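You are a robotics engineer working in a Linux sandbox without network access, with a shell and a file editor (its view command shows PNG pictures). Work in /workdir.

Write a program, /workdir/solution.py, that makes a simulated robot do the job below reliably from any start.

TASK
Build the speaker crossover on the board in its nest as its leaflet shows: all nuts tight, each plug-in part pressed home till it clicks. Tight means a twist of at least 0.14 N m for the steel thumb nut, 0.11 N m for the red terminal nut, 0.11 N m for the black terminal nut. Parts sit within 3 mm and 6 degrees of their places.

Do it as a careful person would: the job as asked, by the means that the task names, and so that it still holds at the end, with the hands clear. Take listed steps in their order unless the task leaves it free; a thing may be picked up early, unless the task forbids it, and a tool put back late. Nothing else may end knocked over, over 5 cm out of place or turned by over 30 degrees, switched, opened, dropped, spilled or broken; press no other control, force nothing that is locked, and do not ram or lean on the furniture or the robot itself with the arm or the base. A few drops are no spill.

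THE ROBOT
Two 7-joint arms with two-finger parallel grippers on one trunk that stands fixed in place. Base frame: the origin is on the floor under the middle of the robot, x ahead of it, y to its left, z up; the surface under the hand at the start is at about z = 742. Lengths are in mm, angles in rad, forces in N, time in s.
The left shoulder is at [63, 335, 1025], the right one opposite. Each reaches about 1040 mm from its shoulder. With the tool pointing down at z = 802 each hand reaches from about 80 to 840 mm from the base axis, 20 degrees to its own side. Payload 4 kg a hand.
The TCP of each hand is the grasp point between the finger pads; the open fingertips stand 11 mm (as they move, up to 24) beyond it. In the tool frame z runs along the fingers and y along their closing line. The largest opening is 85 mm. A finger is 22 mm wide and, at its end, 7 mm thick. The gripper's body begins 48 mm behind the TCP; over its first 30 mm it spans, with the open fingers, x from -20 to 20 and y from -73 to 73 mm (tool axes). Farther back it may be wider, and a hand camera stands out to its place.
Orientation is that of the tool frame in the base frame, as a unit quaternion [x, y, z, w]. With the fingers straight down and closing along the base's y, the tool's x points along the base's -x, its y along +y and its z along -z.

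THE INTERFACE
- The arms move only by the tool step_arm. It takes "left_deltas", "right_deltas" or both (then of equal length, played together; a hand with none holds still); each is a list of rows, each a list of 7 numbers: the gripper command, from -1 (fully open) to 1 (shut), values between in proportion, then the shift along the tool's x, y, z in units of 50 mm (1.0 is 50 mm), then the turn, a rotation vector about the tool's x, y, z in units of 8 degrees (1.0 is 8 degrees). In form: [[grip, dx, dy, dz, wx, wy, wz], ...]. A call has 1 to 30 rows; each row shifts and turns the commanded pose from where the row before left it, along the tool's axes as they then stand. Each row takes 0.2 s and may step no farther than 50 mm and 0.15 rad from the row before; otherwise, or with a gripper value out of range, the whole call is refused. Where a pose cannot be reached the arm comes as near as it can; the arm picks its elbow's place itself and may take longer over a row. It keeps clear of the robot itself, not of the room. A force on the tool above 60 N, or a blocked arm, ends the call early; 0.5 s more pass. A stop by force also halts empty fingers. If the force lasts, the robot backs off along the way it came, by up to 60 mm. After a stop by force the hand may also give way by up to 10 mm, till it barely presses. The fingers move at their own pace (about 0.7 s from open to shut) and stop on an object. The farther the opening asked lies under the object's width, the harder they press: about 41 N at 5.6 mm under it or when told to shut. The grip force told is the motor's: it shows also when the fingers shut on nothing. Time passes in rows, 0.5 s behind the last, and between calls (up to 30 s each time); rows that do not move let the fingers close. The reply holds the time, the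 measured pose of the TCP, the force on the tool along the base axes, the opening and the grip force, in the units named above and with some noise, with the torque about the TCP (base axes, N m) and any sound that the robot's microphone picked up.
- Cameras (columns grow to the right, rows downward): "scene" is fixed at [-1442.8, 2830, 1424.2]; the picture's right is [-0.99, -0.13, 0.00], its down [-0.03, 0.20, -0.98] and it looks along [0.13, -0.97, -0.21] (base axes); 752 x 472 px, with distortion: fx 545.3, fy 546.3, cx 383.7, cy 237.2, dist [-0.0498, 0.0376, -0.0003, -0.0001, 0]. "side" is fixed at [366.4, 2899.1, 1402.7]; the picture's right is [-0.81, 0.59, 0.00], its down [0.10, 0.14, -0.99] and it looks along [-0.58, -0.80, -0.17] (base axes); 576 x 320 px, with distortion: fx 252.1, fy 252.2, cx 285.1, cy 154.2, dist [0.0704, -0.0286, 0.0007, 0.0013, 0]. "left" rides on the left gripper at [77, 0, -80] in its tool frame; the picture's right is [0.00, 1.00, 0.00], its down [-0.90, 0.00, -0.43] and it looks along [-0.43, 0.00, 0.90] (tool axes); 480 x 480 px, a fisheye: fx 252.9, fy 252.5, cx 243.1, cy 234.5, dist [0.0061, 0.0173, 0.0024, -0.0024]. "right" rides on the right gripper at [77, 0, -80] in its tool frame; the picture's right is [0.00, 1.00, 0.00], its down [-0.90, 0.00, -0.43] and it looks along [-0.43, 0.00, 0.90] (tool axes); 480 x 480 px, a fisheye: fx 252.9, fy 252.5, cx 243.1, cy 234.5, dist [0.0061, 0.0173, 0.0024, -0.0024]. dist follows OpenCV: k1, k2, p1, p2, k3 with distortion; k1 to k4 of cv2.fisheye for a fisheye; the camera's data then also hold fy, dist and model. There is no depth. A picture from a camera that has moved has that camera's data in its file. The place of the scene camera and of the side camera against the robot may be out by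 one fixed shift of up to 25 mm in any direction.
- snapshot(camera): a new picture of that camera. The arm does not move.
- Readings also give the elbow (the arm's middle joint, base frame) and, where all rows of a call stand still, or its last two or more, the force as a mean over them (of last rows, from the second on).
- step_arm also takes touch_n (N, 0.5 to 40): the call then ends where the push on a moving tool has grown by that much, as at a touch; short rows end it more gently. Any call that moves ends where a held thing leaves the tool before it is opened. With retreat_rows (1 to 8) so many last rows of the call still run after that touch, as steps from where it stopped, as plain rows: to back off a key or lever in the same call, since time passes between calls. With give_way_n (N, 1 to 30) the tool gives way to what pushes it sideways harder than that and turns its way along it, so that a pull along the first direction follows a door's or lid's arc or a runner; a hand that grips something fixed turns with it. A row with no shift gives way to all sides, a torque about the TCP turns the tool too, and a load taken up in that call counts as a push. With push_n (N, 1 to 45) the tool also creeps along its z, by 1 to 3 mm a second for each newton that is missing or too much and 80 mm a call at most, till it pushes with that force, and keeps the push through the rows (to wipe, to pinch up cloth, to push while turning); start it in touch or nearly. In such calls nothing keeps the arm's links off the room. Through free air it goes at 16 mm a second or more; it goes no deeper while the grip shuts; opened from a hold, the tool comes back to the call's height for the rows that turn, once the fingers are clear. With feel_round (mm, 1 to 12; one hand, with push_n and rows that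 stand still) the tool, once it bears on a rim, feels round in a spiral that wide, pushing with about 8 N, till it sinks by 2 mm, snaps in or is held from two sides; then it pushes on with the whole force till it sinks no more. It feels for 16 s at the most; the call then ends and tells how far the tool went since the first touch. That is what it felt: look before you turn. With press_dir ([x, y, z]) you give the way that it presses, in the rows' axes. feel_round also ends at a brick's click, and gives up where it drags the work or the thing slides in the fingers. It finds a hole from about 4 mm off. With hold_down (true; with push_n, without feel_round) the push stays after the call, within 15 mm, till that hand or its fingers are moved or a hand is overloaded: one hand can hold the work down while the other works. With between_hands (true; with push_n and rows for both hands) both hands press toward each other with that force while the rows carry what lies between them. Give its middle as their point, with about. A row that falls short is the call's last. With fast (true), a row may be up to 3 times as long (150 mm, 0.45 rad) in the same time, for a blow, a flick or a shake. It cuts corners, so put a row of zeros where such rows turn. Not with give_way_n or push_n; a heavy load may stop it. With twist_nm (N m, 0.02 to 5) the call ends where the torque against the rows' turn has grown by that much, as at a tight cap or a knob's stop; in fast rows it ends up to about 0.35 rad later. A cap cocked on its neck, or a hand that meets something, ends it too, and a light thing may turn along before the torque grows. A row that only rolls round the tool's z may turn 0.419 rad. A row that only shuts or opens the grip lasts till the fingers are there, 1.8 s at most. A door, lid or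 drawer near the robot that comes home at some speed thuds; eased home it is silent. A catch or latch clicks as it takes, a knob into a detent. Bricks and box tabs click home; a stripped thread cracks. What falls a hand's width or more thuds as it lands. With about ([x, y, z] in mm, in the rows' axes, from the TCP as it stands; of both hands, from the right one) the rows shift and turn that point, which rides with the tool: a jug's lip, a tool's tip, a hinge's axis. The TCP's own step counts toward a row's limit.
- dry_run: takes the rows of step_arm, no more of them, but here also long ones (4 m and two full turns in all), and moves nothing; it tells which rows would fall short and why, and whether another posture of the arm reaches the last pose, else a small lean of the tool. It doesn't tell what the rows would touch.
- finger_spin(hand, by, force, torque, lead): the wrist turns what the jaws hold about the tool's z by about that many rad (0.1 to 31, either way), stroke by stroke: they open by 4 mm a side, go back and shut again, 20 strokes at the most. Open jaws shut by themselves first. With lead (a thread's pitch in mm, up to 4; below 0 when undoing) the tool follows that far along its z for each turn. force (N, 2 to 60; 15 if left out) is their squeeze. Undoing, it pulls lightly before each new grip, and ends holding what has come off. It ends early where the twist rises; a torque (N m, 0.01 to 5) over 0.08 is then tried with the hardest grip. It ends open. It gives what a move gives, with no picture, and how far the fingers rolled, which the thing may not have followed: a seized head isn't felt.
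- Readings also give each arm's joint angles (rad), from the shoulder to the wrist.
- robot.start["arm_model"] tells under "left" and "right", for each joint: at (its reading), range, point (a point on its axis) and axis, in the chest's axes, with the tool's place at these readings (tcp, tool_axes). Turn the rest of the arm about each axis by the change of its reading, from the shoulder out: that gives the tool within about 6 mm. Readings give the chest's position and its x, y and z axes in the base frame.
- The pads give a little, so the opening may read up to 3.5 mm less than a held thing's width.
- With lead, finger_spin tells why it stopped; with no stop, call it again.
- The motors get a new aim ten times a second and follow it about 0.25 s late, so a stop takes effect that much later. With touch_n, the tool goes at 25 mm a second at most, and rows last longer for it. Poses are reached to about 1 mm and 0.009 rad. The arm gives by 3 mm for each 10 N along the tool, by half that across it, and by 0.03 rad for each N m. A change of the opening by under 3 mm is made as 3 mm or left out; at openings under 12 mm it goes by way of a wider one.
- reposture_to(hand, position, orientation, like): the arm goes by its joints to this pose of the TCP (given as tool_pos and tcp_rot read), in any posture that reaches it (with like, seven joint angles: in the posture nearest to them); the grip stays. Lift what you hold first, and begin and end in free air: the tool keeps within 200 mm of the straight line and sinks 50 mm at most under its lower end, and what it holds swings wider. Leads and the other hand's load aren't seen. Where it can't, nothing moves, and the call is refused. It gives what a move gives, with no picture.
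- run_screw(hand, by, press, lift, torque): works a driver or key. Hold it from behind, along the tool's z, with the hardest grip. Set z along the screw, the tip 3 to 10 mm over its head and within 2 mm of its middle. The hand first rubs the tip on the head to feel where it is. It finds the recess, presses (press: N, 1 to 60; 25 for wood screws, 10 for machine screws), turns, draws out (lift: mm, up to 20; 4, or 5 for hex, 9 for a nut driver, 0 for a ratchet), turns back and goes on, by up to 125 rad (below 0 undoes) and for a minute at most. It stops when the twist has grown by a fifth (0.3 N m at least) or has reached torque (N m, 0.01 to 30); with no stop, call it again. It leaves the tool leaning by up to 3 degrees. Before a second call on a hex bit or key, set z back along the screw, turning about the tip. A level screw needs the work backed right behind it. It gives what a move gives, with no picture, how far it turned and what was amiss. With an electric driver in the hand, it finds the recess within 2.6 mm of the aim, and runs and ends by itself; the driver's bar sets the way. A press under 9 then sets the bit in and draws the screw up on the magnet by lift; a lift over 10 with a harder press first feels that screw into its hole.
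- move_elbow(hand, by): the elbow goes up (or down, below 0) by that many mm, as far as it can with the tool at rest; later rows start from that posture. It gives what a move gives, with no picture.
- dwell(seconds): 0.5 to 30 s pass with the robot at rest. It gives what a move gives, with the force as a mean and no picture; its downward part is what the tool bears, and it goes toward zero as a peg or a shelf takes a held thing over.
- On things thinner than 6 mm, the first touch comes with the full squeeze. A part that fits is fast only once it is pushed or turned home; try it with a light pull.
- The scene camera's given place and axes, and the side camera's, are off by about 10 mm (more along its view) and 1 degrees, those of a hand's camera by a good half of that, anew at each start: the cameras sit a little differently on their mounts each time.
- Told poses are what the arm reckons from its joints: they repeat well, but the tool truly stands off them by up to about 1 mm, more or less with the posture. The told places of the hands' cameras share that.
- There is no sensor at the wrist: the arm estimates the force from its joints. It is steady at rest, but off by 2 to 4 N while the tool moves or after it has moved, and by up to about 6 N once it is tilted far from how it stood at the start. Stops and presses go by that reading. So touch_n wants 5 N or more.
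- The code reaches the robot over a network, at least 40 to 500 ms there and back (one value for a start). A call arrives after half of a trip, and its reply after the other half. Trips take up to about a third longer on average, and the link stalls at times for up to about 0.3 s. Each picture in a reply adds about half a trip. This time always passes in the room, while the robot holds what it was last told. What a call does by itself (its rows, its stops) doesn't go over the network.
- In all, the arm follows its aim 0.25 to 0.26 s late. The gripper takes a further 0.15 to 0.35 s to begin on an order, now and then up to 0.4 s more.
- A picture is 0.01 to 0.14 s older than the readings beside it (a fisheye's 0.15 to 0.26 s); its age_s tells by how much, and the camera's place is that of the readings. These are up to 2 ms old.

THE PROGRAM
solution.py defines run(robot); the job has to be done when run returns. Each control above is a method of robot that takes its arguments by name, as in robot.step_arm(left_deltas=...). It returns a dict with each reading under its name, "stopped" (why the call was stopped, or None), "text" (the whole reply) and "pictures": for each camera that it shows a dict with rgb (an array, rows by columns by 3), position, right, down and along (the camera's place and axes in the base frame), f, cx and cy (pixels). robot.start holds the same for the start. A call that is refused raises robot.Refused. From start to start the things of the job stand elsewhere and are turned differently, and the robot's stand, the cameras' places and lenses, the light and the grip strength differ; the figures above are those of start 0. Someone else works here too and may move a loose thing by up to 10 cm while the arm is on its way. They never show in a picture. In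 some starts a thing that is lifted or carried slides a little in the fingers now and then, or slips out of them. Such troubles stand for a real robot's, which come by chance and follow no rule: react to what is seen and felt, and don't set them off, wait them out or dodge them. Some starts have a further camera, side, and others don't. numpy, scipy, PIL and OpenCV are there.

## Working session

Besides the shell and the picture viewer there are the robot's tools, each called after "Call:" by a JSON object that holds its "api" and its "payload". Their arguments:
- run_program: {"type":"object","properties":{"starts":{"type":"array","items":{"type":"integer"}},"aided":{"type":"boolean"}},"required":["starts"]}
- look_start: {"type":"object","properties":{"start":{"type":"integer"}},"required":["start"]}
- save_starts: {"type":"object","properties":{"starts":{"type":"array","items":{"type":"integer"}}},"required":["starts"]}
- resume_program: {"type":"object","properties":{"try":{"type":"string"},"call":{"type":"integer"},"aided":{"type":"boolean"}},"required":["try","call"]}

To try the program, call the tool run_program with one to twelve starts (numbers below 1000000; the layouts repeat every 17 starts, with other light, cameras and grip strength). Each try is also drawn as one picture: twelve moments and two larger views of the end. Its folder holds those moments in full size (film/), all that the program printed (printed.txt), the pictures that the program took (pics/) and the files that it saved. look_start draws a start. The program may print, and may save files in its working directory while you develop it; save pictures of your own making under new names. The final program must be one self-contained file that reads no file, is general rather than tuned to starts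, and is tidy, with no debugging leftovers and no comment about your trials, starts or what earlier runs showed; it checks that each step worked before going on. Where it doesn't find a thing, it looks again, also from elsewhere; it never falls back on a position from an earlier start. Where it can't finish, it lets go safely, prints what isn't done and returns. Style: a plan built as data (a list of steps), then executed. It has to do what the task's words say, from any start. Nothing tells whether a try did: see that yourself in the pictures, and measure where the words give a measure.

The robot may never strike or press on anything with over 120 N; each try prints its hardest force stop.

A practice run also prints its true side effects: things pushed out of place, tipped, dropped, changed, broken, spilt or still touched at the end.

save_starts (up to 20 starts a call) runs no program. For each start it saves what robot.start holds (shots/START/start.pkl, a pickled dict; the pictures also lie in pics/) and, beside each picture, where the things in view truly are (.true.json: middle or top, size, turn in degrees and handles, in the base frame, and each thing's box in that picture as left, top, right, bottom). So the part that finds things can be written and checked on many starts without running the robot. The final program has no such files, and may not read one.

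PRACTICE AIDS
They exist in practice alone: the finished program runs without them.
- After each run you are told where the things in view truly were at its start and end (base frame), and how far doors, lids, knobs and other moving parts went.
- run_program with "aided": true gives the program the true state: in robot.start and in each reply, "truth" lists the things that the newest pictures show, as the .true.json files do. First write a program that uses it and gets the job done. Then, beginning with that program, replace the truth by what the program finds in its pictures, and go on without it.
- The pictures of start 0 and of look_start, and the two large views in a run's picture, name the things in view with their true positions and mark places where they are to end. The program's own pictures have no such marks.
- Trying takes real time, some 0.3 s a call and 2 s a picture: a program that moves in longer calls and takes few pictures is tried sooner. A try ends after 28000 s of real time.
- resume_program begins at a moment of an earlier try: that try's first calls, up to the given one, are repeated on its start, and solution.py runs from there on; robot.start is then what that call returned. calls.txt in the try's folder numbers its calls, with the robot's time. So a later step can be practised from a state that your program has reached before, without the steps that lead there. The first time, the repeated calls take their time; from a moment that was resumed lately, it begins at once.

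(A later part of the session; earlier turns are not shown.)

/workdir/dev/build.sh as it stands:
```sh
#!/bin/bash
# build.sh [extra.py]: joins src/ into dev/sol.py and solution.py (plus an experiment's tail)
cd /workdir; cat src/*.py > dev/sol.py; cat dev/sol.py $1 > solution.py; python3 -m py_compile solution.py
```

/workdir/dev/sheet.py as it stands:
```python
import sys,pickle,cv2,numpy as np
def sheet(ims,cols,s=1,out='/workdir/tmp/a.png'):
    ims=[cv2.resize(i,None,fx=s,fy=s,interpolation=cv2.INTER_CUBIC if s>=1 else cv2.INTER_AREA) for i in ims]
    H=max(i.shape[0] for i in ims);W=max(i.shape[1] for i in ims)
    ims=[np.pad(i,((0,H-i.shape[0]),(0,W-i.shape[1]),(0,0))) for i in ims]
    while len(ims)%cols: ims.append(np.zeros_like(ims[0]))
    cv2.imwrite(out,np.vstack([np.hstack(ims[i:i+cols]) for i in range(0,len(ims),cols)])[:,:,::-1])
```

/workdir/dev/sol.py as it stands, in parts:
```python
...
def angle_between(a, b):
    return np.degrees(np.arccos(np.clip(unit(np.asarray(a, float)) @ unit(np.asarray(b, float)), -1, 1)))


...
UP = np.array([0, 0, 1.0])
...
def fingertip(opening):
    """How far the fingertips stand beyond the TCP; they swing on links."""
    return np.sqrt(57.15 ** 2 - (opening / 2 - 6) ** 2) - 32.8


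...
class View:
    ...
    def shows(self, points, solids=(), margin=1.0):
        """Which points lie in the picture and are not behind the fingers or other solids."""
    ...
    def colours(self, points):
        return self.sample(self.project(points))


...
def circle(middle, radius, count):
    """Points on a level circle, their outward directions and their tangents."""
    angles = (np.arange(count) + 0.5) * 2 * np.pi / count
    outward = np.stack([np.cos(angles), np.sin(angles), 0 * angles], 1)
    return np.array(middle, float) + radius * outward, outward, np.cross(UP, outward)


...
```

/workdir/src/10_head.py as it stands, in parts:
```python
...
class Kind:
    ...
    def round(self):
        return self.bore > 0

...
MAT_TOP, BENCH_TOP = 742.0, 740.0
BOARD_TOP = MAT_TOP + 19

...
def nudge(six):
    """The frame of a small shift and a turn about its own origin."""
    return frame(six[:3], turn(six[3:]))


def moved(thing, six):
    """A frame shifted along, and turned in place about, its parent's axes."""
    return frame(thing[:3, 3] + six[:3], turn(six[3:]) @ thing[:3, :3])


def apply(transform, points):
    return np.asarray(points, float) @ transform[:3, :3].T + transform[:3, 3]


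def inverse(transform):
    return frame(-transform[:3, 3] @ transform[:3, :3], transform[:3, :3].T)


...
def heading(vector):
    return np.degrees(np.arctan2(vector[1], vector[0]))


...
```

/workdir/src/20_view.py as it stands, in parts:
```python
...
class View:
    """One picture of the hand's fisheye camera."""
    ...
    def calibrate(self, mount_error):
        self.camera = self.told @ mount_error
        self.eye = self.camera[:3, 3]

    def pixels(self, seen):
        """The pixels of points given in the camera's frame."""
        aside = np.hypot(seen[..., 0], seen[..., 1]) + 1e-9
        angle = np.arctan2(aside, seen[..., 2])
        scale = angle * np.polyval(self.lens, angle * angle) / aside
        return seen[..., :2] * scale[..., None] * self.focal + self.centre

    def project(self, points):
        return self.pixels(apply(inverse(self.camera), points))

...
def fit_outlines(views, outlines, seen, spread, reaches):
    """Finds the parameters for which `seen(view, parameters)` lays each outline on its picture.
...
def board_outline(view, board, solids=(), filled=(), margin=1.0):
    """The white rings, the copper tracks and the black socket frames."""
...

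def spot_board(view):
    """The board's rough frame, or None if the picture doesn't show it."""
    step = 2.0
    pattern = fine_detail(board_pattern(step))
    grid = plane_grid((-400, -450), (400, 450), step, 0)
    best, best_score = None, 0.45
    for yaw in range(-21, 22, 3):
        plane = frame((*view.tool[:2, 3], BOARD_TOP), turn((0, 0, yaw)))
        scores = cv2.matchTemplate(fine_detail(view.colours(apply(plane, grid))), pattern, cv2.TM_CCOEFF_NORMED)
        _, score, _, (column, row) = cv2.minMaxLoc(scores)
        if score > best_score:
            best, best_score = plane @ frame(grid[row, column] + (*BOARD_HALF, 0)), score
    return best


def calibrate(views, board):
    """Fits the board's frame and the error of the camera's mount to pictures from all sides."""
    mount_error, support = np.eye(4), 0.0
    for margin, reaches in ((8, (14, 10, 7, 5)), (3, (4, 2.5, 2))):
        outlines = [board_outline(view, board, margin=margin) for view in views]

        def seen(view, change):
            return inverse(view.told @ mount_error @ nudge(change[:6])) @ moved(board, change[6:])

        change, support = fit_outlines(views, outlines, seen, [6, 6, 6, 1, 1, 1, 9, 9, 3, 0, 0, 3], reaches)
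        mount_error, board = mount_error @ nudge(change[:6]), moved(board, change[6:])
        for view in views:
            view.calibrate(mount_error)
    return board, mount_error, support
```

Call:
{"api": "run_program", "payload": {"starts": [0,1,2,3,4,5,6,7,8,9,10,11]}}

```text
start 0: the program ran to its end; ended at 64 s after 35 calls; force stops 0; side effects: none; picture: runs/006_start0/film.png
truly, at the start (base frame, mm): large copper coil middle [528.0, -178.0, 755.0], turned -149.0 degrees; white clamp disc middle [746.0, -265.0, 746.0], turned 53.0 degrees; medium copper coil middle [373.0, -458.0, 751.0], turned -56.0 degrees; white clamp disc middle [589.0, -258.0, 746.0], turned -65.0 degrees; small copper coil middle [718.0, -324.0, 751.0], turned -131.0 degrees; white clamp disc middle [648.0, -134.0, 746.0], turned 146.0 degrees; red terminal nut middle [405.0, -826.0, 749.0], turned -164.0 degrees; black terminal nut middle [438.0, -474.0, 749.0], turned 111.0 degrees; steel thumb nut middle [707.0, -484.0, 749.0], turned -105.0 degrees; steel thumb nut middle [338.0, -203.0, 747.0], turned 85.0 degrees; steel thumb nut middle [644.0, -211.0, 749.0], turned -107.0 degrees; red capacitor middle [492.0, -769.0, 753.0], turned 136.0 degrees; yellow capacitor middle [370.0, -763.0, 749.0], turned -121.0 degrees; blue capacitor middle [713.0, -568.0, 749.0], turned 95.0 degrees; blue capacitor middle [641.0, -690.0, 749.0], turned -133.0 degrees; white resistor middle [425.0, -293.0, 746.0], turned -168.0 degrees
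truly, at the end (base frame, mm): large copper coil middle [528.0, -178.0, 755.0], turned -149.0 degrees; white clamp disc middle [746.0, -265.0, 746.0], turned 53.0 degrees; medium copper coil middle [373.0, -458.0, 751.0], turned -56.0 degrees; white clamp disc middle [589.0, -258.0, 746.0], turned -65.0 degrees; small copper coil middle [718.0, -324.0, 751.0], turned -131.0 degrees; white clamp disc middle [648.0, -134.0, 746.0], turned 146.0 degrees; red terminal nut middle [405.0, -826.0, 749.0], turned -164.0 degrees; black terminal nut middle [438.0, -474.0, 749.0], turned 111.0 degrees; steel thumb nut middle [707.0, -484.0, 749.0], turned -105.0 degrees; steel thumb nut middle [338.0, -203.0, 747.0], turned 85.0 degrees; steel thumb nut middle [644.0, -211.0, 749.0], turned -107.0 degrees; red capacitor middle [492.0, -769.0, 753.0], turned 136.0 degrees; yellow capacitor middle [370.0, -763.0, 749.0], turned -121.0 degrees; blue capacitor middle [713.0, -568.0, 749.0], turned 95.0 degrees; blue capacitor middle [641.0, -690.0, 749.0], turned -133.0 degrees; white resistor middle [425.0, -293.0, 746.0], turned -168.0 degrees
[ 569.9 -434.9  760. ] [ 2.9 -0.2  5.2] 0.95

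start 1: the program ran to its end; ended at 61 s after 35 calls; force stops 0; side effects: none; picture: runs/006_start1/film.png
truly, at the start (base frame, mm): large copper coil middle [396.0, -102.0, 753.0], turned -78.0 degrees; white clamp disc middle [367.0, -310.0, 744.0], turned -42.0 degrees; medium copper coil middle [580.0, -198.0, 753.0], turned -134.0 degrees; white clamp disc middle [657.0, -252.0, 746.0], turned 169.0 degrees; small copper coil middle [716.0, -482.0, 751.0], turned 150.0 degrees; white clamp disc middle [646.0, -105.0, 746.0], turned -46.0 degrees; red terminal nut middle [305.0, -762.0, 749.0], turned -160.0 degrees; black terminal nut middle [704.0, -613.0, 751.0], turned 0.0 degrees; steel thumb nut middle [715.0, -109.0, 749.0], turned 140.0 degrees; steel thumb nut middle [776.0, -100.0, 749.0], turned 159.0 degrees; steel thumb nut middle [524.0, -105.0, 749.0], turned -140.0 degrees; red capacitor middle [437.0, -379.0, 752.0], turned 91.0 degrees; yellow capacitor middle [499.0, -730.0, 751.0], turned -75.0 degrees; blue capacitor middle [538.0, -631.0, 749.0], turned 99.0 degrees; blue capacitor middle [633.0, -647.0, 749.0], turned 41.0 degrees; white resistor middle [434.0, -671.0, 746.0], turned 13.0 degrees
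truly, at the end (base frame, mm): large copper coil middle [396.0, -102.0, 753.0], turned -78.0 degrees; white clamp disc middle [367.0, -310.0, 744.0], turned -42.0 degrees; medium copper coil middle [580.0, -198.0, 753.0], turned -134.0 degrees; white clamp disc middle [657.0, -252.0, 746.0], turned 169.0 degrees; small copper coil middle [716.0, -482.0, 751.0], turned 150.0 degrees; white clamp disc middle [646.0, -105.0, 746.0], turned -46.0 degrees; red terminal nut middle [305.0, -762.0, 749.0], turned -160.0 degrees; black terminal nut middle [704.0, -613.0, 751.0], turned 0.0 degrees; steel thumb nut middle [715.0, -109.0, 749.0], turned 140.0 degrees; steel thumb nut middle [776.0, -100.0, 749.0], turned 159.0 degrees; steel thumb nut middle [524.0, -105.0, 749.0], turned -140.0 degrees; red capacitor middle [437.0, -379.0, 752.0], turned 91.0 degrees; yellow capacitor middle [499.0, -730.0, 751.0], turned -75.0 degrees; blue capacitor middle [538.0, -631.0, 749.0], turned 99.0 degrees; blue capacitor middle [633.0, -647.0, 749.0], turned 41.0 degrees; white resistor middle [434.0, -671.0, 746.0], turned 13.0 degrees
[ 570.2 -434.6  759.9] [ 1.2 -5.1  1.6] 0.94

start 2: the program ran to its end; ended at 50 s after 35 calls; force stops 0; side effects: none; picture: runs/006_start2/film.png
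truly, at the start (base frame, mm): large copper coil middle [720.0, -294.0, 755.0], turned 162.0 degrees; white clamp disc middle [478.0, -171.0, 746.0], turned -52.0 degrees; medium copper coil middle [544.0, -103.0, 753.0], turned -99.0 degrees; white clamp disc middle [666.0, -198.0, 746.0], turned 173.0 degrees; small copper coil middle [436.0, -470.0, 750.0], turned 140.0 degrees; white clamp disc middle [664.0, -91.0, 746.0], turned 86.0 degrees; red terminal nut middle [734.0, -624.0, 751.0], turned 11.0 degrees; black terminal nut middle [360.0, -455.0, 749.0], turned -14.0 degrees; steel thumb nut middle [367.0, -323.0, 747.0], turned -125.0 degrees; steel thumb nut middle [380.0, -212.0, 747.0], turned -1.0 degrees; steel thumb nut middle [622.0, -208.0, 749.0], turned 170.0 degrees; red capacitor middle [656.0, -780.0, 753.0], turned 82.0 degrees; yellow capacitor middle [542.0, -621.0, 751.0], turned -69.0 degrees; blue capacitor middle [602.0, -674.0, 749.0], turned -161.0 degrees; blue capacitor middle [352.0, -568.0, 747.0], turned -30.0 degrees; white resistor middle [496.0, -748.0, 748.0], turned -119.0 degrees
truly, at the end (base frame, mm): large copper coil middle [720.0, -294.0, 755.0], turned 162.0 degrees; white clamp disc middle [478.0, -171.0, 746.0], turned -52.0 degrees; medium copper coil middle [544.0, -103.0, 753.0], turned -99.0 degrees; white clamp disc middle [666.0, -198.0, 746.0], turned 173.0 degrees; small copper coil middle [436.0, -470.0, 750.0], turned 140.0 degrees; white clamp disc middle [664.0, -91.0, 746.0], turned 86.0 degrees; red terminal nut middle [734.0, -624.0, 751.0], turned 11.0 degrees; black terminal nut middle [360.0, -455.0, 749.0], turned -14.0 degrees; steel thumb nut middle [367.0, -323.0, 747.0], turned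 -125.0 degrees; steel thumb nut middle [380.0, -212.0, 747.0], turned -1.0 degrees; steel thumb nut middle [622.0, -208.0, 749.0], turned 170.0 degrees; red capacitor middle [656.0, -780.0, 753.0], turned 82.0 degrees; yellow capacitor middle [542.0, -621.0, 751.0], turned -69.0 degrees; blue capacitor middle [602.0, -674.0, 749.0], turned -161.0 degrees; blue capacitor middle [352.0, -568.0, 747.0], turned -30.0 degrees; white resistor middle [496.0, -748.0, 748.0], turned -119.0 degrees
[ 572.  -435.2  757.9] [-0.  -3.   7.5] 0.75

start 3: the program ran to its end; ended at 51 s after 35 calls; force stops 0; side effects: none; picture: runs/006_start3/film.png
truly, at the start (base frame, mm): large copper coil middle [706.0, -148.0, 755.0], turned 158.0 degrees; white clamp disc middle [332.0, -120.0, 744.0], turned -88.0 degrees; medium copper coil middle [343.0, -441.0, 751.0], turned -162.0 degrees; white clamp disc middle [730.0, -333.0, 746.0], turned 15.0 degrees; small copper coil middle [416.0, -415.0, 749.0], turned 41.0 degrees; white clamp disc middle [496.0, -179.0, 746.0], turned 156.0 degrees; red terminal nut middle [457.0, -815.0, 749.0], turned -170.0 degrees; black terminal nut middle [537.0, -789.0, 751.0], turned -135.0 degrees; steel thumb nut middle [695.0, -257.0, 749.0], turned 140.0 degrees; steel thumb nut middle [729.0, -401.0, 749.0], turned 172.0 degrees; steel thumb nut middle [748.0, -462.0, 749.0], turned 160.0 degrees; red capacitor middle [360.0, -575.0, 751.0], turned -5.0 degrees; yellow capacitor middle [715.0, -695.0, 751.0], turned -53.0 degrees; blue capacitor middle [630.0, -831.0, 747.0], turned 77.0 degrees; blue capacitor middle [659.0, -619.0, 749.0], turned -47.0 degrees; white resistor middle [596.0, -681.0, 748.0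], turned 1.0 degrees
truly, at the end (base frame, mm): large copper coil middle [706.0, -148.0, 755.0], turned 158.0 degrees; white clamp disc middle [332.0, -120.0, 744.0], turned -88.0 degrees; medium copper coil middle [343.0, -441.0, 751.0], turned -162.0 degrees; white clamp disc middle [730.0, -333.0, 746.0], turned 15.0 degrees; small copper coil middle [416.0, -415.0, 749.0], turned 41.0 degrees; white clamp disc middle [496.0, -179.0, 746.0], turned 156.0 degrees; red terminal nut middle [457.0, -815.0, 749.0], turned -170.0 degrees; black terminal nut middle [537.0, -789.0, 751.0], turned -135.0 degrees; steel thumb nut middle [695.0, -257.0, 749.0], turned 140.0 degrees; steel thumb nut middle [729.0, -401.0, 749.0], turned 172.0 degrees; steel thumb nut middle [748.0, -462.0, 749.0], turned 160.0 degrees; red capacitor middle [360.0, -575.0, 751.0], turned -5.0 degrees; yellow capacitor middle [715.0, -695.0, 751.0], turned -53.0 degrees; blue capacitor middle [630.0, -831.0, 747.0], turned 77.0 degrees; blue capacitor middle [659.0, -619.0, 749.0], turned -47.0 degrees; white resistor middle [596.0, -681.0, 748.0], turned 1.0 degrees
[ 570.5 -435.2  760.1] [-3.1  0.8  8.5] 0.75
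short -230 -250

start 4: the program ran to its end; ended at 57 s after 35 calls; force stops 0; side effects: none; picture: runs/006_start4/film.png
truly, at the start (base frame, mm): large copper coil middle [400.0, -440.0, 753.0], turned -125.0 degrees; white clamp disc middle [738.0, -142.0, 746.0], turned -66.0 degrees; medium copper coil middle [267.0, -155.0, 751.0], turned 5.0 degrees; white clamp disc middle [382.0, -127.0, 744.0], turned -32.0 degrees; small copper coil middle [536.0, -208.0, 751.0], turned -27.0 degrees; white clamp disc middle [798.0, -159.0, 746.0], turned -177.0 degrees; red terminal nut middle [409.0, -236.0, 749.0], turned 107.0 degrees; black terminal nut middle [433.0, -516.0, 749.0], turned -35.0 degrees; steel thumb nut middle [711.0, -324.0, 749.0], turned 168.0 degrees; steel thumb nut middle [842.0, -171.0, 749.0], turned -122.0 degrees; steel thumb nut middle [596.0, -259.0, 749.0], turned -88.0 degrees; red capacitor middle [568.0, -602.0, 753.0], turned -176.0 degrees; yellow capacitor middle [320.0, -772.0, 749.0], turned -105.0 degrees; blue capacitor middle [611.0, -652.0, 749.0], turned -7.0 degrees; blue capacitor middle [711.0, -590.0, 749.0], turned -39.0 degrees; white resistor middle [473.0, -814.0, 746.0], turned 95.0 degrees
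truly, at the end (base frame, mm): large copper coil middle [400.0, -440.0, 753.0], turned -125.0 degrees; white clamp disc middle [738.0, -142.0, 746.0], turned -66.0 degrees; medium copper coil middle [267.0, -155.0, 751.0], turned 5.0 degrees; white clamp disc middle [382.0, -127.0, 744.0], turned -32.0 degrees; small copper coil middle [536.0, -208.0, 751.0], turned -27.0 degrees; white clamp disc middle [798.0, -159.0, 746.0], turned -177.0 degrees; red terminal nut middle [409.0, -236.0, 749.0], turned 107.0 degrees; black terminal nut middle [433.0, -516.0, 749.0], turned -35.0 degrees; steel thumb nut middle [711.0, -324.0, 749.0], turned 168.0 degrees; steel thumb nut middle [842.0, -171.0, 749.0], turned -122.0 degrees; steel thumb nut middle [596.0, -259.0, 749.0], turned -88.0 degrees; red capacitor middle [568.0, -602.0, 753.0], turned -176.0 degrees; yellow capacitor middle [320.0, -772.0, 749.0], turned -105.0 degrees; blue capacitor middle [611.0, -652.0, 749.0], turned -7.0 degrees; blue capacitor middle [711.0, -590.0, 749.0], turned -39.0 degrees; white resistor middle [473.0, -814.0, 746.0], turned 95.0 degrees
[ 569.4 -434.1  760.5] [-2.  -1.   9.5] 0.94

start 5: the program ran to its end; ended at 55 s after 35 calls; force stops 0; side effects: none; picture: runs/006_start5/film.png
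truly, at the start (base frame, mm): large copper coil middle [298.0, -371.0, 753.0], turned -97.0 degrees; white clamp disc middle [863.0, -238.0, 746.0], turned -36.0 degrees; medium copper coil middle [421.0, -456.0, 751.0], turned 38.0 degrees; small copper coil middle [711.0, -382.0, 751.0], turned 162.0 degrees; white clamp disc middle [591.0, -168.0, 746.0], turned -158.0 degrees; red terminal nut middle [436.0, -710.0, 749.0], turned -108.0 degrees; black terminal nut middle [513.0, -814.0, 751.0], turned -87.0 degrees; steel thumb nut middle [426.0, -223.0, 747.0], turned -123.0 degrees; steel thumb nut middle [681.0, -266.0, 749.0], turned -153.0 degrees; steel thumb nut middle [779.0, -224.0, 749.0], turned 14.0 degrees; red capacitor middle [350.0, -471.0, 751.0], turned 95.0 degrees; yellow capacitor middle [356.0, -641.0, 749.0], turned 22.0 degrees; blue capacitor middle [708.0, -538.0, 749.0], turned 127.0 degrees; blue capacitor middle [589.0, -809.0, 749.0], turned 134.0 degrees; white resistor middle [597.0, -706.0, 748.0], turned -52.0 degrees; white resistor middle [284.0, -793.0, 746.0], turned 112.0 degrees
truly, at the end (base frame, mm): large copper coil middle [298.0, -371.0, 753.0], turned -97.0 degrees; white clamp disc middle [863.0, -238.0, 746.0], turned -36.0 degrees; medium copper coil middle [421.0, -456.0, 751.0], turned 38.0 degrees; small copper coil middle [711.0, -382.0, 751.0], turned 162.0 degrees; white clamp disc middle [591.0, -168.0, 746.0], turned -158.0 degrees; red terminal nut middle [436.0, -710.0, 749.0], turned -108.0 degrees; black terminal nut middle [513.0, -814.0, 751.0], turned -87.0 degrees; steel thumb nut middle [426.0, -223.0, 747.0], turned -123.0 degrees; steel thumb nut middle [779.0, -224.0, 749.0], turned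 14.0 degrees; red capacitor middle [350.0, -471.0, 751.0], turned 95.0 degrees; yellow capacitor middle [356.0, -641.0, 749.0], turned 22.0 degrees; blue capacitor middle [708.0, -538.0, 749.0], turned 127.0 degrees; blue capacitor middle [589.0, -809.0, 749.0], turned 134.0 degrees; white resistor middle [597.0, -706.0, 748.0], turned -52.0 degrees; white resistor middle [284.0, -793.0, 746.0], turned 112.0 degrees; pink fuse middle [360.0, -777.0, 745.0], turned 12.0 degrees
[ 569.8 -483.8  759.8] [3.4 4.8 8.4] 0.85

start 6: the program ran to its end; ended at 48 s after 35 calls; force stops 0; side effects: none; picture: runs/006_start6/film.png
truly, at the start (base frame, mm): large copper coil middle [342.0, -279.0, 753.0], turned 133.0 degrees; white clamp disc middle [551.0, -247.0, 746.0], turned 37.0 degrees; medium copper coil middle [375.0, -450.0, 751.0], turned 134.0 degrees; white clamp disc middle [709.0, -424.0, 746.0], turned -144.0 degrees; small copper coil middle [451.0, -265.0, 751.0], turned 121.0 degrees; white clamp disc middle [608.0, -244.0, 746.0], turned 155.0 degrees; red terminal nut middle [717.0, -512.0, 751.0], turned 148.0 degrees; black terminal nut middle [537.0, -622.0, 751.0], turned -73.0 degrees; steel thumb nut middle [653.0, -146.0, 749.0], turned 152.0 degrees; steel thumb nut middle [815.0, -163.0, 749.0], turned 174.0 degrees; steel thumb nut middle [489.0, -205.0, 749.0], turned 26.0 degrees; red capacitor middle [563.0, -844.0, 751.0], turned -128.0 degrees; yellow capacitor middle [396.0, -526.0, 749.0], turned -154.0 degrees; blue capacitor middle [327.0, -548.0, 747.0], turned 82.0 degrees; blue capacitor middle [388.0, -632.0, 747.0], turned 130.0 degrees; white resistor middle [646.0, -632.0, 748.0], turned 69.0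 degrees
truly, at the end (base frame, mm): large copper coil middle [342.0, -279.0, 753.0], turned 133.0 degrees; white clamp disc middle [551.0, -247.0, 746.0], turned 37.0 degrees; medium copper coil middle [375.0, -450.0, 751.0], turned 134.0 degrees; white clamp disc middle [709.0, -424.0, 746.0], turned -144.0 degrees; small copper coil middle [451.0, -265.0, 751.0], turned 121.0 degrees; white clamp disc middle [608.0, -244.0, 746.0], turned 155.0 degrees; red terminal nut middle [717.0, -512.0, 751.0], turned 148.0 degrees; black terminal nut middle [537.0, -622.0, 751.0], turned -73.0 degrees; steel thumb nut middle [653.0, -146.0, 749.0], turned 152.0 degrees; steel thumb nut middle [815.0, -163.0, 749.0], turned 174.0 degrees; steel thumb nut middle [489.0, -205.0, 749.0], turned 26.0 degrees; red capacitor middle [563.0, -844.0, 751.0], turned -128.0 degrees; yellow capacitor middle [396.0, -526.0, 749.0], turned -154.0 degrees; blue capacitor middle [327.0, -548.0, 747.0], turned 82.0 degrees; blue capacitor middle [388.0, -632.0, 747.0], turned 130.0 degrees; white resistor middle [646.0, -632.0, 748.0], turned 69.0 degrees
[ 561.5 -427.6  765.6] [  3.7   1.2 -11.7] 0.29

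start 7: the program ran to its end; ended at 54 s after 35 calls; force stops 0; side effects: none; picture: runs/006_start7/film.png
truly, at the start (base frame, mm): large copper coil middle [415.0, -440.0, 753.0], turned 167.0 degrees; white clamp disc middle [466.0, -195.0, 744.0], turned -93.0 degrees; medium copper coil middle [602.0, -265.0, 753.0], turned 35.0 degrees; white clamp disc middle [409.0, -278.0, 744.0], turned -27.0 degrees; small copper coil middle [701.0, -254.0, 751.0], turned 128.0 degrees; white clamp disc middle [773.0, -443.0, 746.0], turned -27.0 degrees; red terminal nut middle [543.0, -843.0, 751.0], turned 36.0 degrees; black terminal nut middle [815.0, -741.0, 751.0], turned -1.0 degrees; steel thumb nut middle [792.0, -335.0, 749.0], turned 117.0 degrees; steel thumb nut middle [745.0, -158.0, 749.0], turned 24.0 degrees; steel thumb nut middle [521.0, -286.0, 749.0], turned 114.0 degrees; red capacitor middle [652.0, -858.0, 752.0], turned 165.0 degrees; yellow capacitor middle [437.0, -726.0, 749.0], turned 147.0 degrees; blue capacitor middle [518.0, -737.0, 749.0], turned 34.0 degrees; blue capacitor middle [519.0, -674.0, 749.0], turned -100.0 degrees; white resistor middle [375.0, -560.0, 746.0], turned 9.0 degrees
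truly, at the end (base frame, mm): large copper coil middle [415.0, -440.0, 753.0], turned 167.0 degrees; white clamp disc middle [466.0, -195.0, 744.0], turned -93.0 degrees; medium copper coil middle [602.0, -265.0, 753.0], turned 35.0 degrees; white clamp disc middle [409.0, -278.0, 744.0], turned -27.0 degrees; small copper coil middle [701.0, -254.0, 751.0], turned 128.0 degrees; white clamp disc middle [773.0, -443.0, 746.0], turned -27.0 degrees; red terminal nut middle [543.0, -843.0, 751.0], turned 36.0 degrees; black terminal nut middle [815.0, -741.0, 751.0], turned -1.0 degrees; steel thumb nut middle [745.0, -158.0, 749.0], turned 24.0 degrees; steel thumb nut middle [521.0, -286.0, 749.0], turned 114.0 degrees; red capacitor middle [652.0, -858.0, 752.0], turned 165.0 degrees; yellow capacitor middle [437.0, -726.0, 749.0], turned 147.0 degrees; blue capacitor middle [518.0, -737.0, 749.0], turned 34.0 degrees; blue capacitor middle [519.0, -674.0, 749.0], turned -100.0 degrees; white resistor middle [375.0, -560.0, 746.0], turned 9.0 degrees; white resistor middle [392.0, -646.0, 746.0], turned -13.0 degrees
[ 620.3 -485.6  760.3] [-7.1  1.5  1. ] 0.91

start 8: the program ran to its end; ended at 55 s after 35 calls; force stops 0; side effects: none; picture: runs/006_start8/film.png
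truly, at the start (base frame, mm): large copper coil middle [383.0, -298.0, 753.0], turned 70.0 degrees; white clamp disc middle [476.0, -267.0, 746.0], turned -111.0 degrees; medium copper coil middle [820.0, -192.0, 753.0], turned 152.0 degrees; white clamp disc middle [673.0, -233.0, 746.0], turned 15.0 degrees; small copper coil middle [712.0, -365.0, 751.0], turned -88.0 degrees; white clamp disc middle [693.0, -123.0, 746.0], turned -173.0 degrees; red terminal nut middle [422.0, -453.0, 749.0], turned 67.0 degrees; black terminal nut middle [489.0, -705.0, 751.0], turned 78.0 degrees; steel thumb nut middle [360.0, -102.0, 747.0], turned 124.0 degrees; steel thumb nut middle [438.0, -131.0, 747.0], turned 124.0 degrees; steel thumb nut middle [533.0, -230.0, 749.0], turned 106.0 degrees; red capacitor middle [733.0, -604.0, 753.0], turned -30.0 degrees; yellow capacitor middle [719.0, -665.0, 751.0], turned -36.0 degrees; blue capacitor middle [584.0, -732.0, 749.0], turned -41.0 degrees; blue capacitor middle [662.0, -770.0, 749.0], turned 163.0 degrees; white resistor middle [400.0, -709.0, 746.0], turned 37.0 degrees
truly, at the end (base frame, mm): large copper coil middle [383.0, -298.0, 753.0], turned 70.0 degrees; white clamp disc middle [476.0, -267.0, 746.0], turned -111.0 degrees; medium copper coil middle [820.0, -192.0, 753.0], turned 152.0 degrees; white clamp disc middle [673.0, -233.0, 746.0], turned 15.0 degrees; small copper coil middle [712.0, -365.0, 751.0], turned -88.0 degrees; white clamp disc middle [693.0, -123.0, 746.0], turned -173.0 degrees; red terminal nut middle [422.0, -453.0, 749.0], turned 67.0 degrees; black terminal nut middle [489.0, -705.0, 751.0], turned 78.0 degrees; steel thumb nut middle [360.0, -102.0, 747.0], turned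 124.0 degrees; steel thumb nut middle [438.0, -131.0, 747.0], turned 124.0 degrees; steel thumb nut middle [533.0, -230.0, 749.0], turned 106.0 degrees; red capacitor middle [733.0, -604.0, 753.0], turned -30.0 degrees; yellow capacitor middle [719.0, -665.0, 751.0], turned -36.0 degrees; blue capacitor middle [584.0, -732.0, 749.0], turned -41.0 degrees; blue capacitor middle [662.0, -770.0, 749.0], turned 163.0 degrees; white resistor middle [400.0, -709.0, 746.0], turned 37.0 degrees
[ 570.6 -435.5  759.5] [ 4.3 -2.7  2.8] 0.86

start 9: the program ran to its end; ended at 61 s after 35 calls; force stops 0; side effects: none; picture: runs/006_start9/film.png
truly, at the start (base frame, mm): large copper coil middle [704.0, -188.0, 755.0], turned -104.0 degrees; white clamp disc middle [541.0, -141.0, 746.0], turned -83.0 degrees; medium copper coil middle [368.0, -473.0, 751.0], turned -134.0 degrees; white clamp disc middle [343.0, -108.0, 744.0], turned 27.0 degrees; small copper coil middle [723.0, -523.0, 751.0], turned -87.0 degrees; white clamp disc middle [391.0, -166.0, 744.0], turned -145.0 degrees; red terminal nut middle [397.0, -237.0, 749.0], turned -112.0 degrees; black terminal nut middle [733.0, -580.0, 751.0], turned 136.0 degrees; steel thumb nut middle [838.0, -158.0, 749.0], turned 71.0 degrees; steel thumb nut middle [459.0, -244.0, 749.0], turned 156.0 degrees; steel thumb nut middle [777.0, -182.0, 749.0], turned 37.0 degrees; red capacitor middle [389.0, -645.0, 751.0], turned 110.0 degrees; yellow capacitor middle [691.0, -765.0, 751.0], turned 34.0 degrees; blue capacitor middle [631.0, -708.0, 749.0], turned -27.0 degrees; blue capacitor middle [620.0, -758.0, 749.0], turned 8.0 degrees; white resistor middle [727.0, -638.0, 748.0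], turned 45.0 degrees
truly, at the end (base frame, mm): large copper coil middle [704.0, -188.0, 755.0], turned -104.0 degrees; white clamp disc middle [541.0, -141.0, 746.0], turned -83.0 degrees; medium copper coil middle [368.0, -473.0, 751.0], turned -134.0 degrees; white clamp disc middle [343.0, -108.0, 744.0], turned 27.0 degrees; small copper coil middle [723.0, -523.0, 751.0], turned -87.0 degrees; white clamp disc middle [391.0, -166.0, 744.0], turned -145.0 degrees; red terminal nut middle [397.0, -237.0, 749.0], turned -112.0 degrees; black terminal nut middle [733.0, -580.0, 751.0], turned 136.0 degrees; steel thumb nut middle [838.0, -158.0, 749.0], turned 71.0 degrees; steel thumb nut middle [459.0, -244.0, 749.0], turned 156.0 degrees; steel thumb nut middle [777.0, -182.0, 749.0], turned 37.0 degrees; red capacitor middle [389.0, -645.0, 751.0], turned 110.0 degrees; yellow capacitor middle [691.0, -765.0, 751.0], turned 34.0 degrees; blue capacitor middle [631.0, -708.0, 749.0], turned -27.0 degrees; blue capacitor middle [620.0, -758.0, 749.0], turned 8.0 degrees; white resistor middle [727.0, -638.0, 748.0], turned 45.0 degrees
[ 569.8 -434.2  760.2] [-2.9  0.5 -3.5] 0.93

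start 10: the program ran to its end; ended at 47 s after 35 calls; force stops 0; side effects: none; picture: runs/006_start10/film.png
truly, at the start (base frame, mm): large copper coil middle [726.0, -423.0, 755.0], turned 36.0 degrees; white clamp disc middle [429.0, -393.0, 744.0], turned 43.0 degrees; medium copper coil middle [680.0, -164.0, 753.0], turned -36.0 degrees; white clamp disc middle [374.0, -326.0, 744.0], turned 82.0 degrees; small copper coil middle [546.0, -115.0, 751.0], turned -1.0 degrees; white clamp disc middle [687.0, -89.0, 746.0], turned -104.0 degrees; red terminal nut middle [729.0, -767.0, 751.0], turned -39.0 degrees; black terminal nut middle [743.0, -582.0, 751.0], turned 37.0 degrees; steel thumb nut middle [518.0, -253.0, 749.0], turned -111.0 degrees; steel thumb nut middle [749.0, -326.0, 749.0], turned 156.0 degrees; steel thumb nut middle [344.0, -444.0, 747.0], turned -65.0 degrees; red capacitor middle [563.0, -667.0, 753.0], turned -57.0 degrees; yellow capacitor middle [683.0, -850.0, 749.0], turned -176.0 degrees; blue capacitor middle [395.0, -521.0, 747.0], turned -71.0 degrees; blue capacitor middle [456.0, -801.0, 749.0], turned 168.0 degrees; white resistor middle [529.0, -732.0, 748.0], turned -137.0 degrees
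truly, at the end (base frame, mm): large copper coil middle [726.0, -423.0, 755.0], turned 36.0 degrees; white clamp disc middle [429.0, -393.0, 744.0], turned 43.0 degrees; medium copper coil middle [680.0, -164.0, 753.0], turned -36.0 degrees; white clamp disc middle [374.0, -326.0, 744.0], turned 82.0 degrees; small copper coil middle [546.0, -115.0, 751.0], turned -1.0 degrees; white clamp disc middle [687.0, -89.0, 746.0], turned -104.0 degrees; red terminal nut middle [729.0, -767.0, 751.0], turned -39.0 degrees; black terminal nut middle [743.0, -582.0, 751.0], turned 37.0 degrees; steel thumb nut middle [518.0, -253.0, 749.0], turned -111.0 degrees; steel thumb nut middle [749.0, -326.0, 749.0], turned 156.0 degrees; steel thumb nut middle [344.0, -444.0, 747.0], turned -65.0 degrees; red capacitor middle [563.0, -667.0, 753.0], turned -57.0 degrees; yellow capacitor middle [683.0, -850.0, 749.0], turned -176.0 degrees; blue capacitor middle [395.0, -521.0, 747.0], turned -71.0 degrees; blue capacitor middle [456.0, -801.0, 749.0], turned 168.0 degrees; white resistor middle [529.0, -732.0, 748.0], turned -137.0 degrees
[ 570.8 -435.3  759.4] [ 4.7 -1.2  2.5] 0.78

start 11: the program ran to its end; ended at 45 s after 35 calls; force stops 0; side effects: none; picture: runs/006_start11/film.png
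truly, at the start (base frame, mm): large copper coil middle [517.0, -205.0, 755.0], turned 43.0 degrees; white clamp disc middle [411.0, -77.0, 744.0], turned 63.0 degrees; medium copper coil middle [671.0, -138.0, 753.0], turned -129.0 degrees; white clamp disc middle [701.0, -420.0, 746.0], turned 82.0 degrees; small copper coil middle [340.0, -209.0, 749.0], turned 170.0 degrees; white clamp disc middle [662.0, -258.0, 746.0], turned -150.0 degrees; red terminal nut middle [420.0, -405.0, 749.0], turned 9.0 degrees; black terminal nut middle [722.0, -493.0, 751.0], turned 107.0 degrees; steel thumb nut middle [741.0, -339.0, 749.0], turned 116.0 degrees; steel thumb nut middle [544.0, -126.0, 749.0], turned -4.0 degrees; steel thumb nut middle [437.0, -190.0, 747.0], turned 59.0 degrees; red capacitor middle [474.0, -788.0, 753.0], turned -86.0 degrees; yellow capacitor middle [423.0, -617.0, 749.0], turned -123.0 degrees; blue capacitor middle [552.0, -671.0, 749.0], turned -9.0 degrees; blue capacitor middle [669.0, -731.0, 749.0], turned 93.0 degrees; white resistor middle [422.0, -530.0, 746.0], turned -82.0 degrees
truly, at the end (base frame, mm): large copper coil middle [517.0, -205.0, 755.0], turned 43.0 degrees; white clamp disc middle [411.0, -77.0, 744.0], turned 63.0 degrees; medium copper coil middle [671.0, -138.0, 753.0], turned -129.0 degrees; white clamp disc middle [701.0, -420.0, 746.0], turned 82.0 degrees; small copper coil middle [340.0, -209.0, 749.0], turned 170.0 degrees; white clamp disc middle [662.0, -258.0, 746.0], turned -150.0 degrees; red terminal nut middle [420.0, -405.0, 749.0], turned 9.0 degrees; black terminal nut middle [722.0, -493.0, 751.0], turned 107.0 degrees; steel thumb nut middle [741.0, -339.0, 749.0], turned 116.0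 degrees; steel thumb nut middle [544.0, -126.0, 749.0], turned -4.0 degrees; steel thumb nut middle [437.0, -190.0, 747.0], turned 59.0 degrees; red capacitor middle [474.0, -788.0, 753.0], turned -86.0 degrees; yellow capacitor middle [423.0, -617.0, 749.0], turned -123.0 degrees; blue capacitor middle [552.0, -671.0, 749.0], turned -9.0 degrees; blue capacitor middle [669.0, -731.0, 749.0], turned 93.0 degrees; white resistor middle [422.0, -530.0, 746.0], turned -82.0 degrees
[ 569.2 -434.3  761.5] [ 7.2 -0.4  1. ] 0.8
```

```bash
cd /workdir; python3 - <<'EOF'
import re
s=open('src/20_view.py').read()
old=s[s.index('def calibrate(views, board):'):]
new='''def calibrate(views, board):
    """Fits the board's frame and the error of the camera's mount to pictures from all sides.

    Returns both, and the share of the board's edges that the pictures bear out.
    """
    mount_error, support = np.eye(4), 0.0
    spread = np.array([6, 6, 6, 0.7, 0.7, 0.7, 12, 12, 3, 0, 0, 3])
    spotted = [(view, rough) for view in views if (rough := spot_board(view, heading(board[:, 0]))) is not None]
    if len(spotted) < 4:
        return board, mount_error, support

    def seen(view, change):
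        return inverse(view.told @ mount_error @ nudge(change[:6])) @ moved(board, change[6:])

    def misfit(scaled):
        middle = (-40, 0, 0)
        gaps = [view.pixels(apply(seen(view, scaled * spread), middle)) - view.project(apply(rough, middle))
                for view, rough in spotted]
        return np.concatenate([*gaps, scaled])

    change = least_squares(misfit, np.zeros(12), loss="soft_l1", f_scale=2).x * spread
    for reaches in ((6, 4, 3), (3, 2, 2), ()):
        mount_error, board = mount_error @ nudge(change[:6]), moved(board, change[6:])
        for view in views:
            view.calibrate(mount_error)
        if reaches:
            outlines = [board_outline(view, board, margin=3) for view in views]
            change, support = fit_outlines(views, outlines, seen, spread, reaches)
    return board, mount_error, support


'''
s=s.replace(old,new).replace('def spot_board(view):','def spot_board(view, known_yaw=None):').replace("for yaw in range(-21, 22, 3):","for yaw in range(-21, 22, 3) if known_yaw is None else [known_yaw]:")
open('src/20_view.py','w').write(s)
s=open('src/10_head.py').read().replace('MAT_TOP + 19','MAT_TOP + 18'); open('src/10_head.py','w').write(s)
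EOF
dev/build.sh; cat > dev/data.py <<'EOF'
import sys;sys.path.insert(0,'/workdir/dev')
from sol import *; import sol, pickle,time,glob,json
from sheet import sheet
np.set_printoptions(precision=2,suppress=True,linewidth=170)
def views_of(run,me=np.eye(4)):
    V=[];w=85
    for n,(name,kw,r) in enumerate(pickle.load(open(f'/workdir/runs/{run}/log.pkl','rb'))):
        w=r.get('right_width',w)
        if name=='snapshot': v=View(r['pictures']['right'],w,me); v.n=n; V.append(v)
    return V
def load(run):
    V=views_of(run); b,m,s=calibrate(V[1:8],spot_board(V[0]))
    for v in V: v.calibrate(m)
    return V,b,m,s
def truth(i):
    seen={}
    for f in glob.glob(f'/workdir/shots/{i%17}/pics/*.true.json'):
        for t in json.load(open(f))['things']: seen[(t['name'],tuple(t['centre']))]=t
    return list(seen.values())
def u8(a): return np.clip(a,0,255).astype(np.uint8)
EOF
python3 -c "
import sys;sys.path.insert(0,'dev')
from data import *
ims=[]
for i in range(12):
    t=time.time();V,b,m,s=load(f'006_start{i}');print(i,b[:3,3],round(heading(b[:,0]),2),m[:3,3],Rotation.from_matrix(m[:3,:3]).as_rotvec(degrees=True),round(s,2),round(time.time()-t,1))
    if i==5: sheet([u8(v.rgb) for v in V[8:]],3,1,'tmp/b.png')
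"
```

```text
0 [ 569.92 -434.94  760.01] -0.15 [ 2.85 -0.23  5.17] [ 0.29 -0.04 -0.11] 0.95 1.4
1 [ 570.23 -434.56  759.95] -0.15 [ 1.19 -5.13  1.57] [-0.4  -0.36  0.12] 0.94 1.4
2 [ 571.96 -435.2   757.88] -0.23 [-0.03 -3.07  7.55] [-0.25  0.22  0.19] 0.75 1.5
3 [ 570.46 -435.19  760.08] -0.23 [-3.07  0.78  8.52] [-0.83  0.54 -0.06] 0.75 1.5
4 [ 569.43 -434.15  760.45] 0.41 [-1.98 -1.    9.49] [-0.56  0.33  0.03] 0.94 1.4
5 [ 569.83 -483.81  759.81] 0.11 [3.43 4.85 8.43] [ 0.39 -0.11 -0.04] 0.85 1.5
6 [ 569.66 -435.79  760.05] 0.53 [-6.72  2.15 -2.8 ] [-0.62 -0.35 -0.72] 0.83 1.5
7 [ 620.34 -485.6   760.25] 0.22 [-7.14  1.51  0.97] [-0.38  0.57  0.08] 0.91 1.4
8 [ 570.59 -435.51  759.52] -0.39 [ 4.32 -2.66  2.8 ] [-0.32 -0.03  0.37] 0.86 1.4
9 [ 569.82 -434.23  760.16] 0.4 [-2.86  0.47 -3.49] [-0.07  0.27  0.29] 0.93 1.4
10 [ 570.79 -435.31  759.35] 0.05 [ 4.69 -1.24  2.46] [0.12 0.34 0.52] 0.78 1.5
11 [ 569.24 -434.32  761.47] 0.68 [ 7.19 -0.44  0.96] [-0.33  0.32 -0.58] 0.8 1.5
```

View /workdir/tmp/b.png

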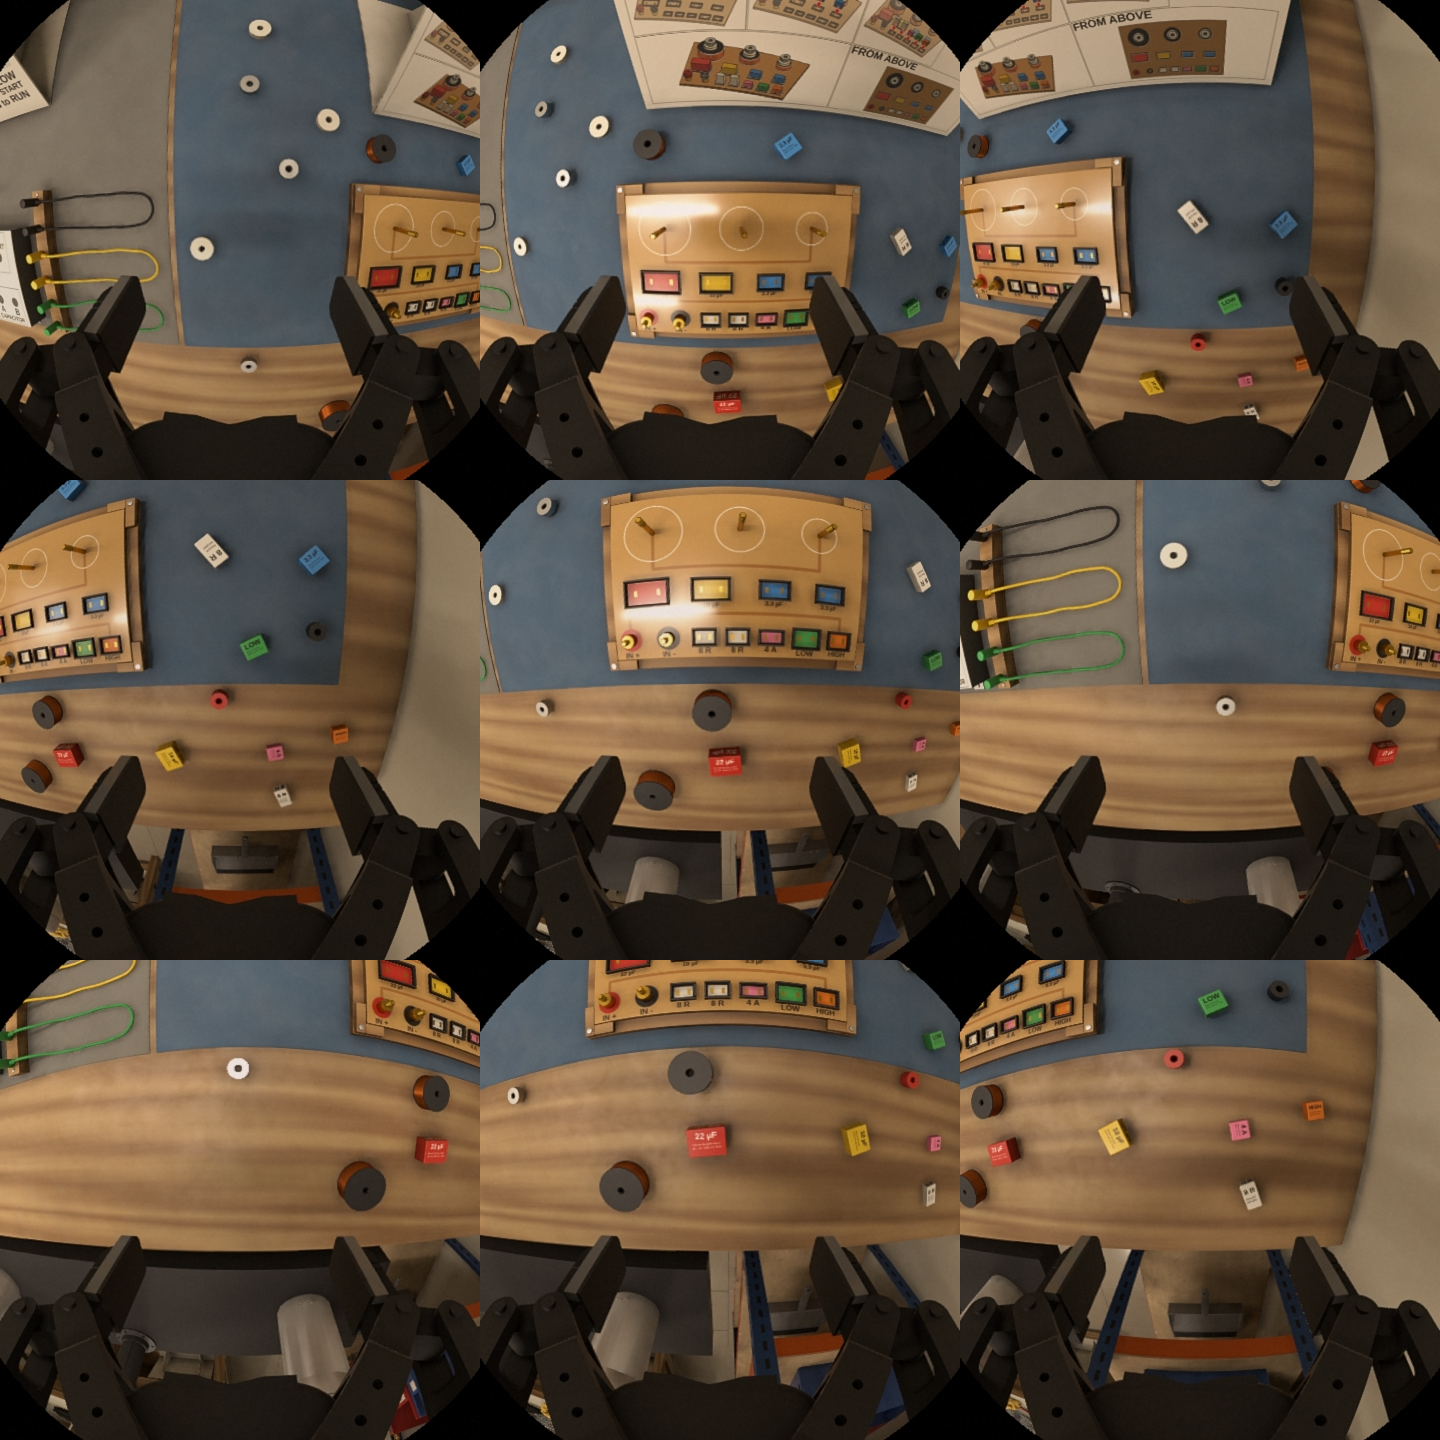

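```bash
cd /workdir
python3 -c "
import sys;sys.path.insert(0,'dev')
from data import *
import collections
D={}
for i in range(12):
    V,b,m,s=load(f'006_start{i}'); b,m,s=calibrate(V[1:],b) if 0 else (b,m,s); D[i]=(V,b,m)
pickle.dump(D,open('tmp/D.pkl','wb'))
S=collections.defaultdict(list)
for i,(V,b,m) in D.items():
    ref=[]
    for P in ((60,0,0),(-140,0,-20),(115,0,-18)):
        pts=apply(b,np.array(P)+np.c_[np.zeros(40),np.linspace(-120,120,40),np.zeros(40)])
        ref.append(np.median(np.vstack([v.colours(pts)[v.shows(pts)] for v in V[8:]]),0))
    print(i,np.array(ref).round().tolist())
    for t in truth(i):
        r=min(t['size'])*.36; pts=circle((*t['centre'][:2],t['foot_top_z'][1]),r if t['tilt']<45 else 6,24)[0]
        c=[np.median(v.colours(pts),0) for v in V[8:] if v.shows(pts).all() and angle_between(v.eye-pts[0],UP)<50]
        if c: c=np.array(c); S[t['name']].append(c[c.sum(1).argmin()]/ref[1]*[160,120,80])
        else: print('unseen',t['name'],t['centre'])
for k,v in S.items():
    v=np.array(v); br=v.sum(1); ch=v/br[:,None]; print(k,np.median(v,0).round(),'bright',np.percentile(br/3,[0,50,100]).round(),'chroma',ch.min(0),ch.max(0))
"
```

```text
0 [[238.0, 193.0, 124.0], [196.0, 163.0, 121.0], [100.0, 123.0, 148.0]]
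1 [[226.0, 168.0, 96.0], [191.0, 141.0, 95.0], [92.0, 106.0, 116.0]]
2 [[233.0, 189.0, 113.0], [189.0, 155.0, 108.0], [103.0, 121.0, 136.0]]
3 [[250.0, 196.0, 120.0], [195.0, 158.0, 111.0], [105.0, 123.0, 140.0]]
4 [[251.0, 198.0, 117.0], [194.0, 155.0, 109.0], [113.0, 130.0, 144.0]]
5 [[184.0, 133.0, 73.0], [141.0, 106.0, 68.0], [74.0, 81.0, 87.0]]
6 [[253.0, 202.0, 117.0], [216.0, 173.0, 122.0], [113.0, 129.0, 138.0]]
7 [[214.0, 157.0, 90.0], [182.0, 141.0, 100.0], [90.0, 101.0, 111.0]]
8 [[220.0, 172.0, 101.0], [181.0, 146.0, 104.0], [90.0, 107.0, 121.0]]
9 [[185.0, 150.0, 90.0], [154.0, 130.0, 95.0], [77.0, 97.0, 114.0]]
10 [[202.0, 157.0, 90.0], [164.0, 135.0, 93.0], [79.0, 93.0, 104.0]]
11 [[221.0, 168.0, 98.0], [170.0, 132.0, 94.0], [85.0, 96.0, 105.0]]
large copper coil [60. 52. 45.] bright [41. 53. 78.] chroma [0.37 0.33 0.27] [0.39 0.34 0.3 ]
white clamp disc [121. 106.  84.] bright [ 77. 103. 153.] chroma [0.36 0.33 0.26] [0.4  0.35 0.3 ]
medium copper coil [60. 52. 44.] bright [42. 52. 86.] chroma [0.36 0.33 0.28] [0.39 0.34 0.3 ]
small copper coil [59. 51. 45.] bright [43. 52. 75.] chroma [0.37 0.33 0.28] [0.39 0.34 0.29]
red terminal nut [154.  51.  36.] bright [55. 80. 95.] chroma [0.57 0.2  0.14] [0.65 0.24 0.19]
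black terminal nut [44. 38. 33.] bright [24. 39. 48.] chroma [0.34 0.33 0.26] [0.41 0.34 0.33]
steel thumb nut [169. 148. 124.] bright [106. 147. 203.] chroma [0.35 0.33 0.26] [0.41 0.34 0.31]
red capacitor [166.  63.  47.] bright [ 75.  92. 120.] chroma [0.57 0.22 0.16] [0.62 0.24 0.19]
yellow capacitor [171. 128.  32.] bright [ 89. 111. 121.] chroma [0.51 0.38 0.07] [0.54 0.4  0.11]
blue capacitor [ 68. 106. 134.] bright [ 75. 101. 117.] chroma [0.21 0.33 0.42] [0.24 0.35 0.45]
white resistor [185. 160. 133.] bright [115. 160. 178.] chroma [0.37 0.33 0.27] [0.39 0.34 0.29]
```

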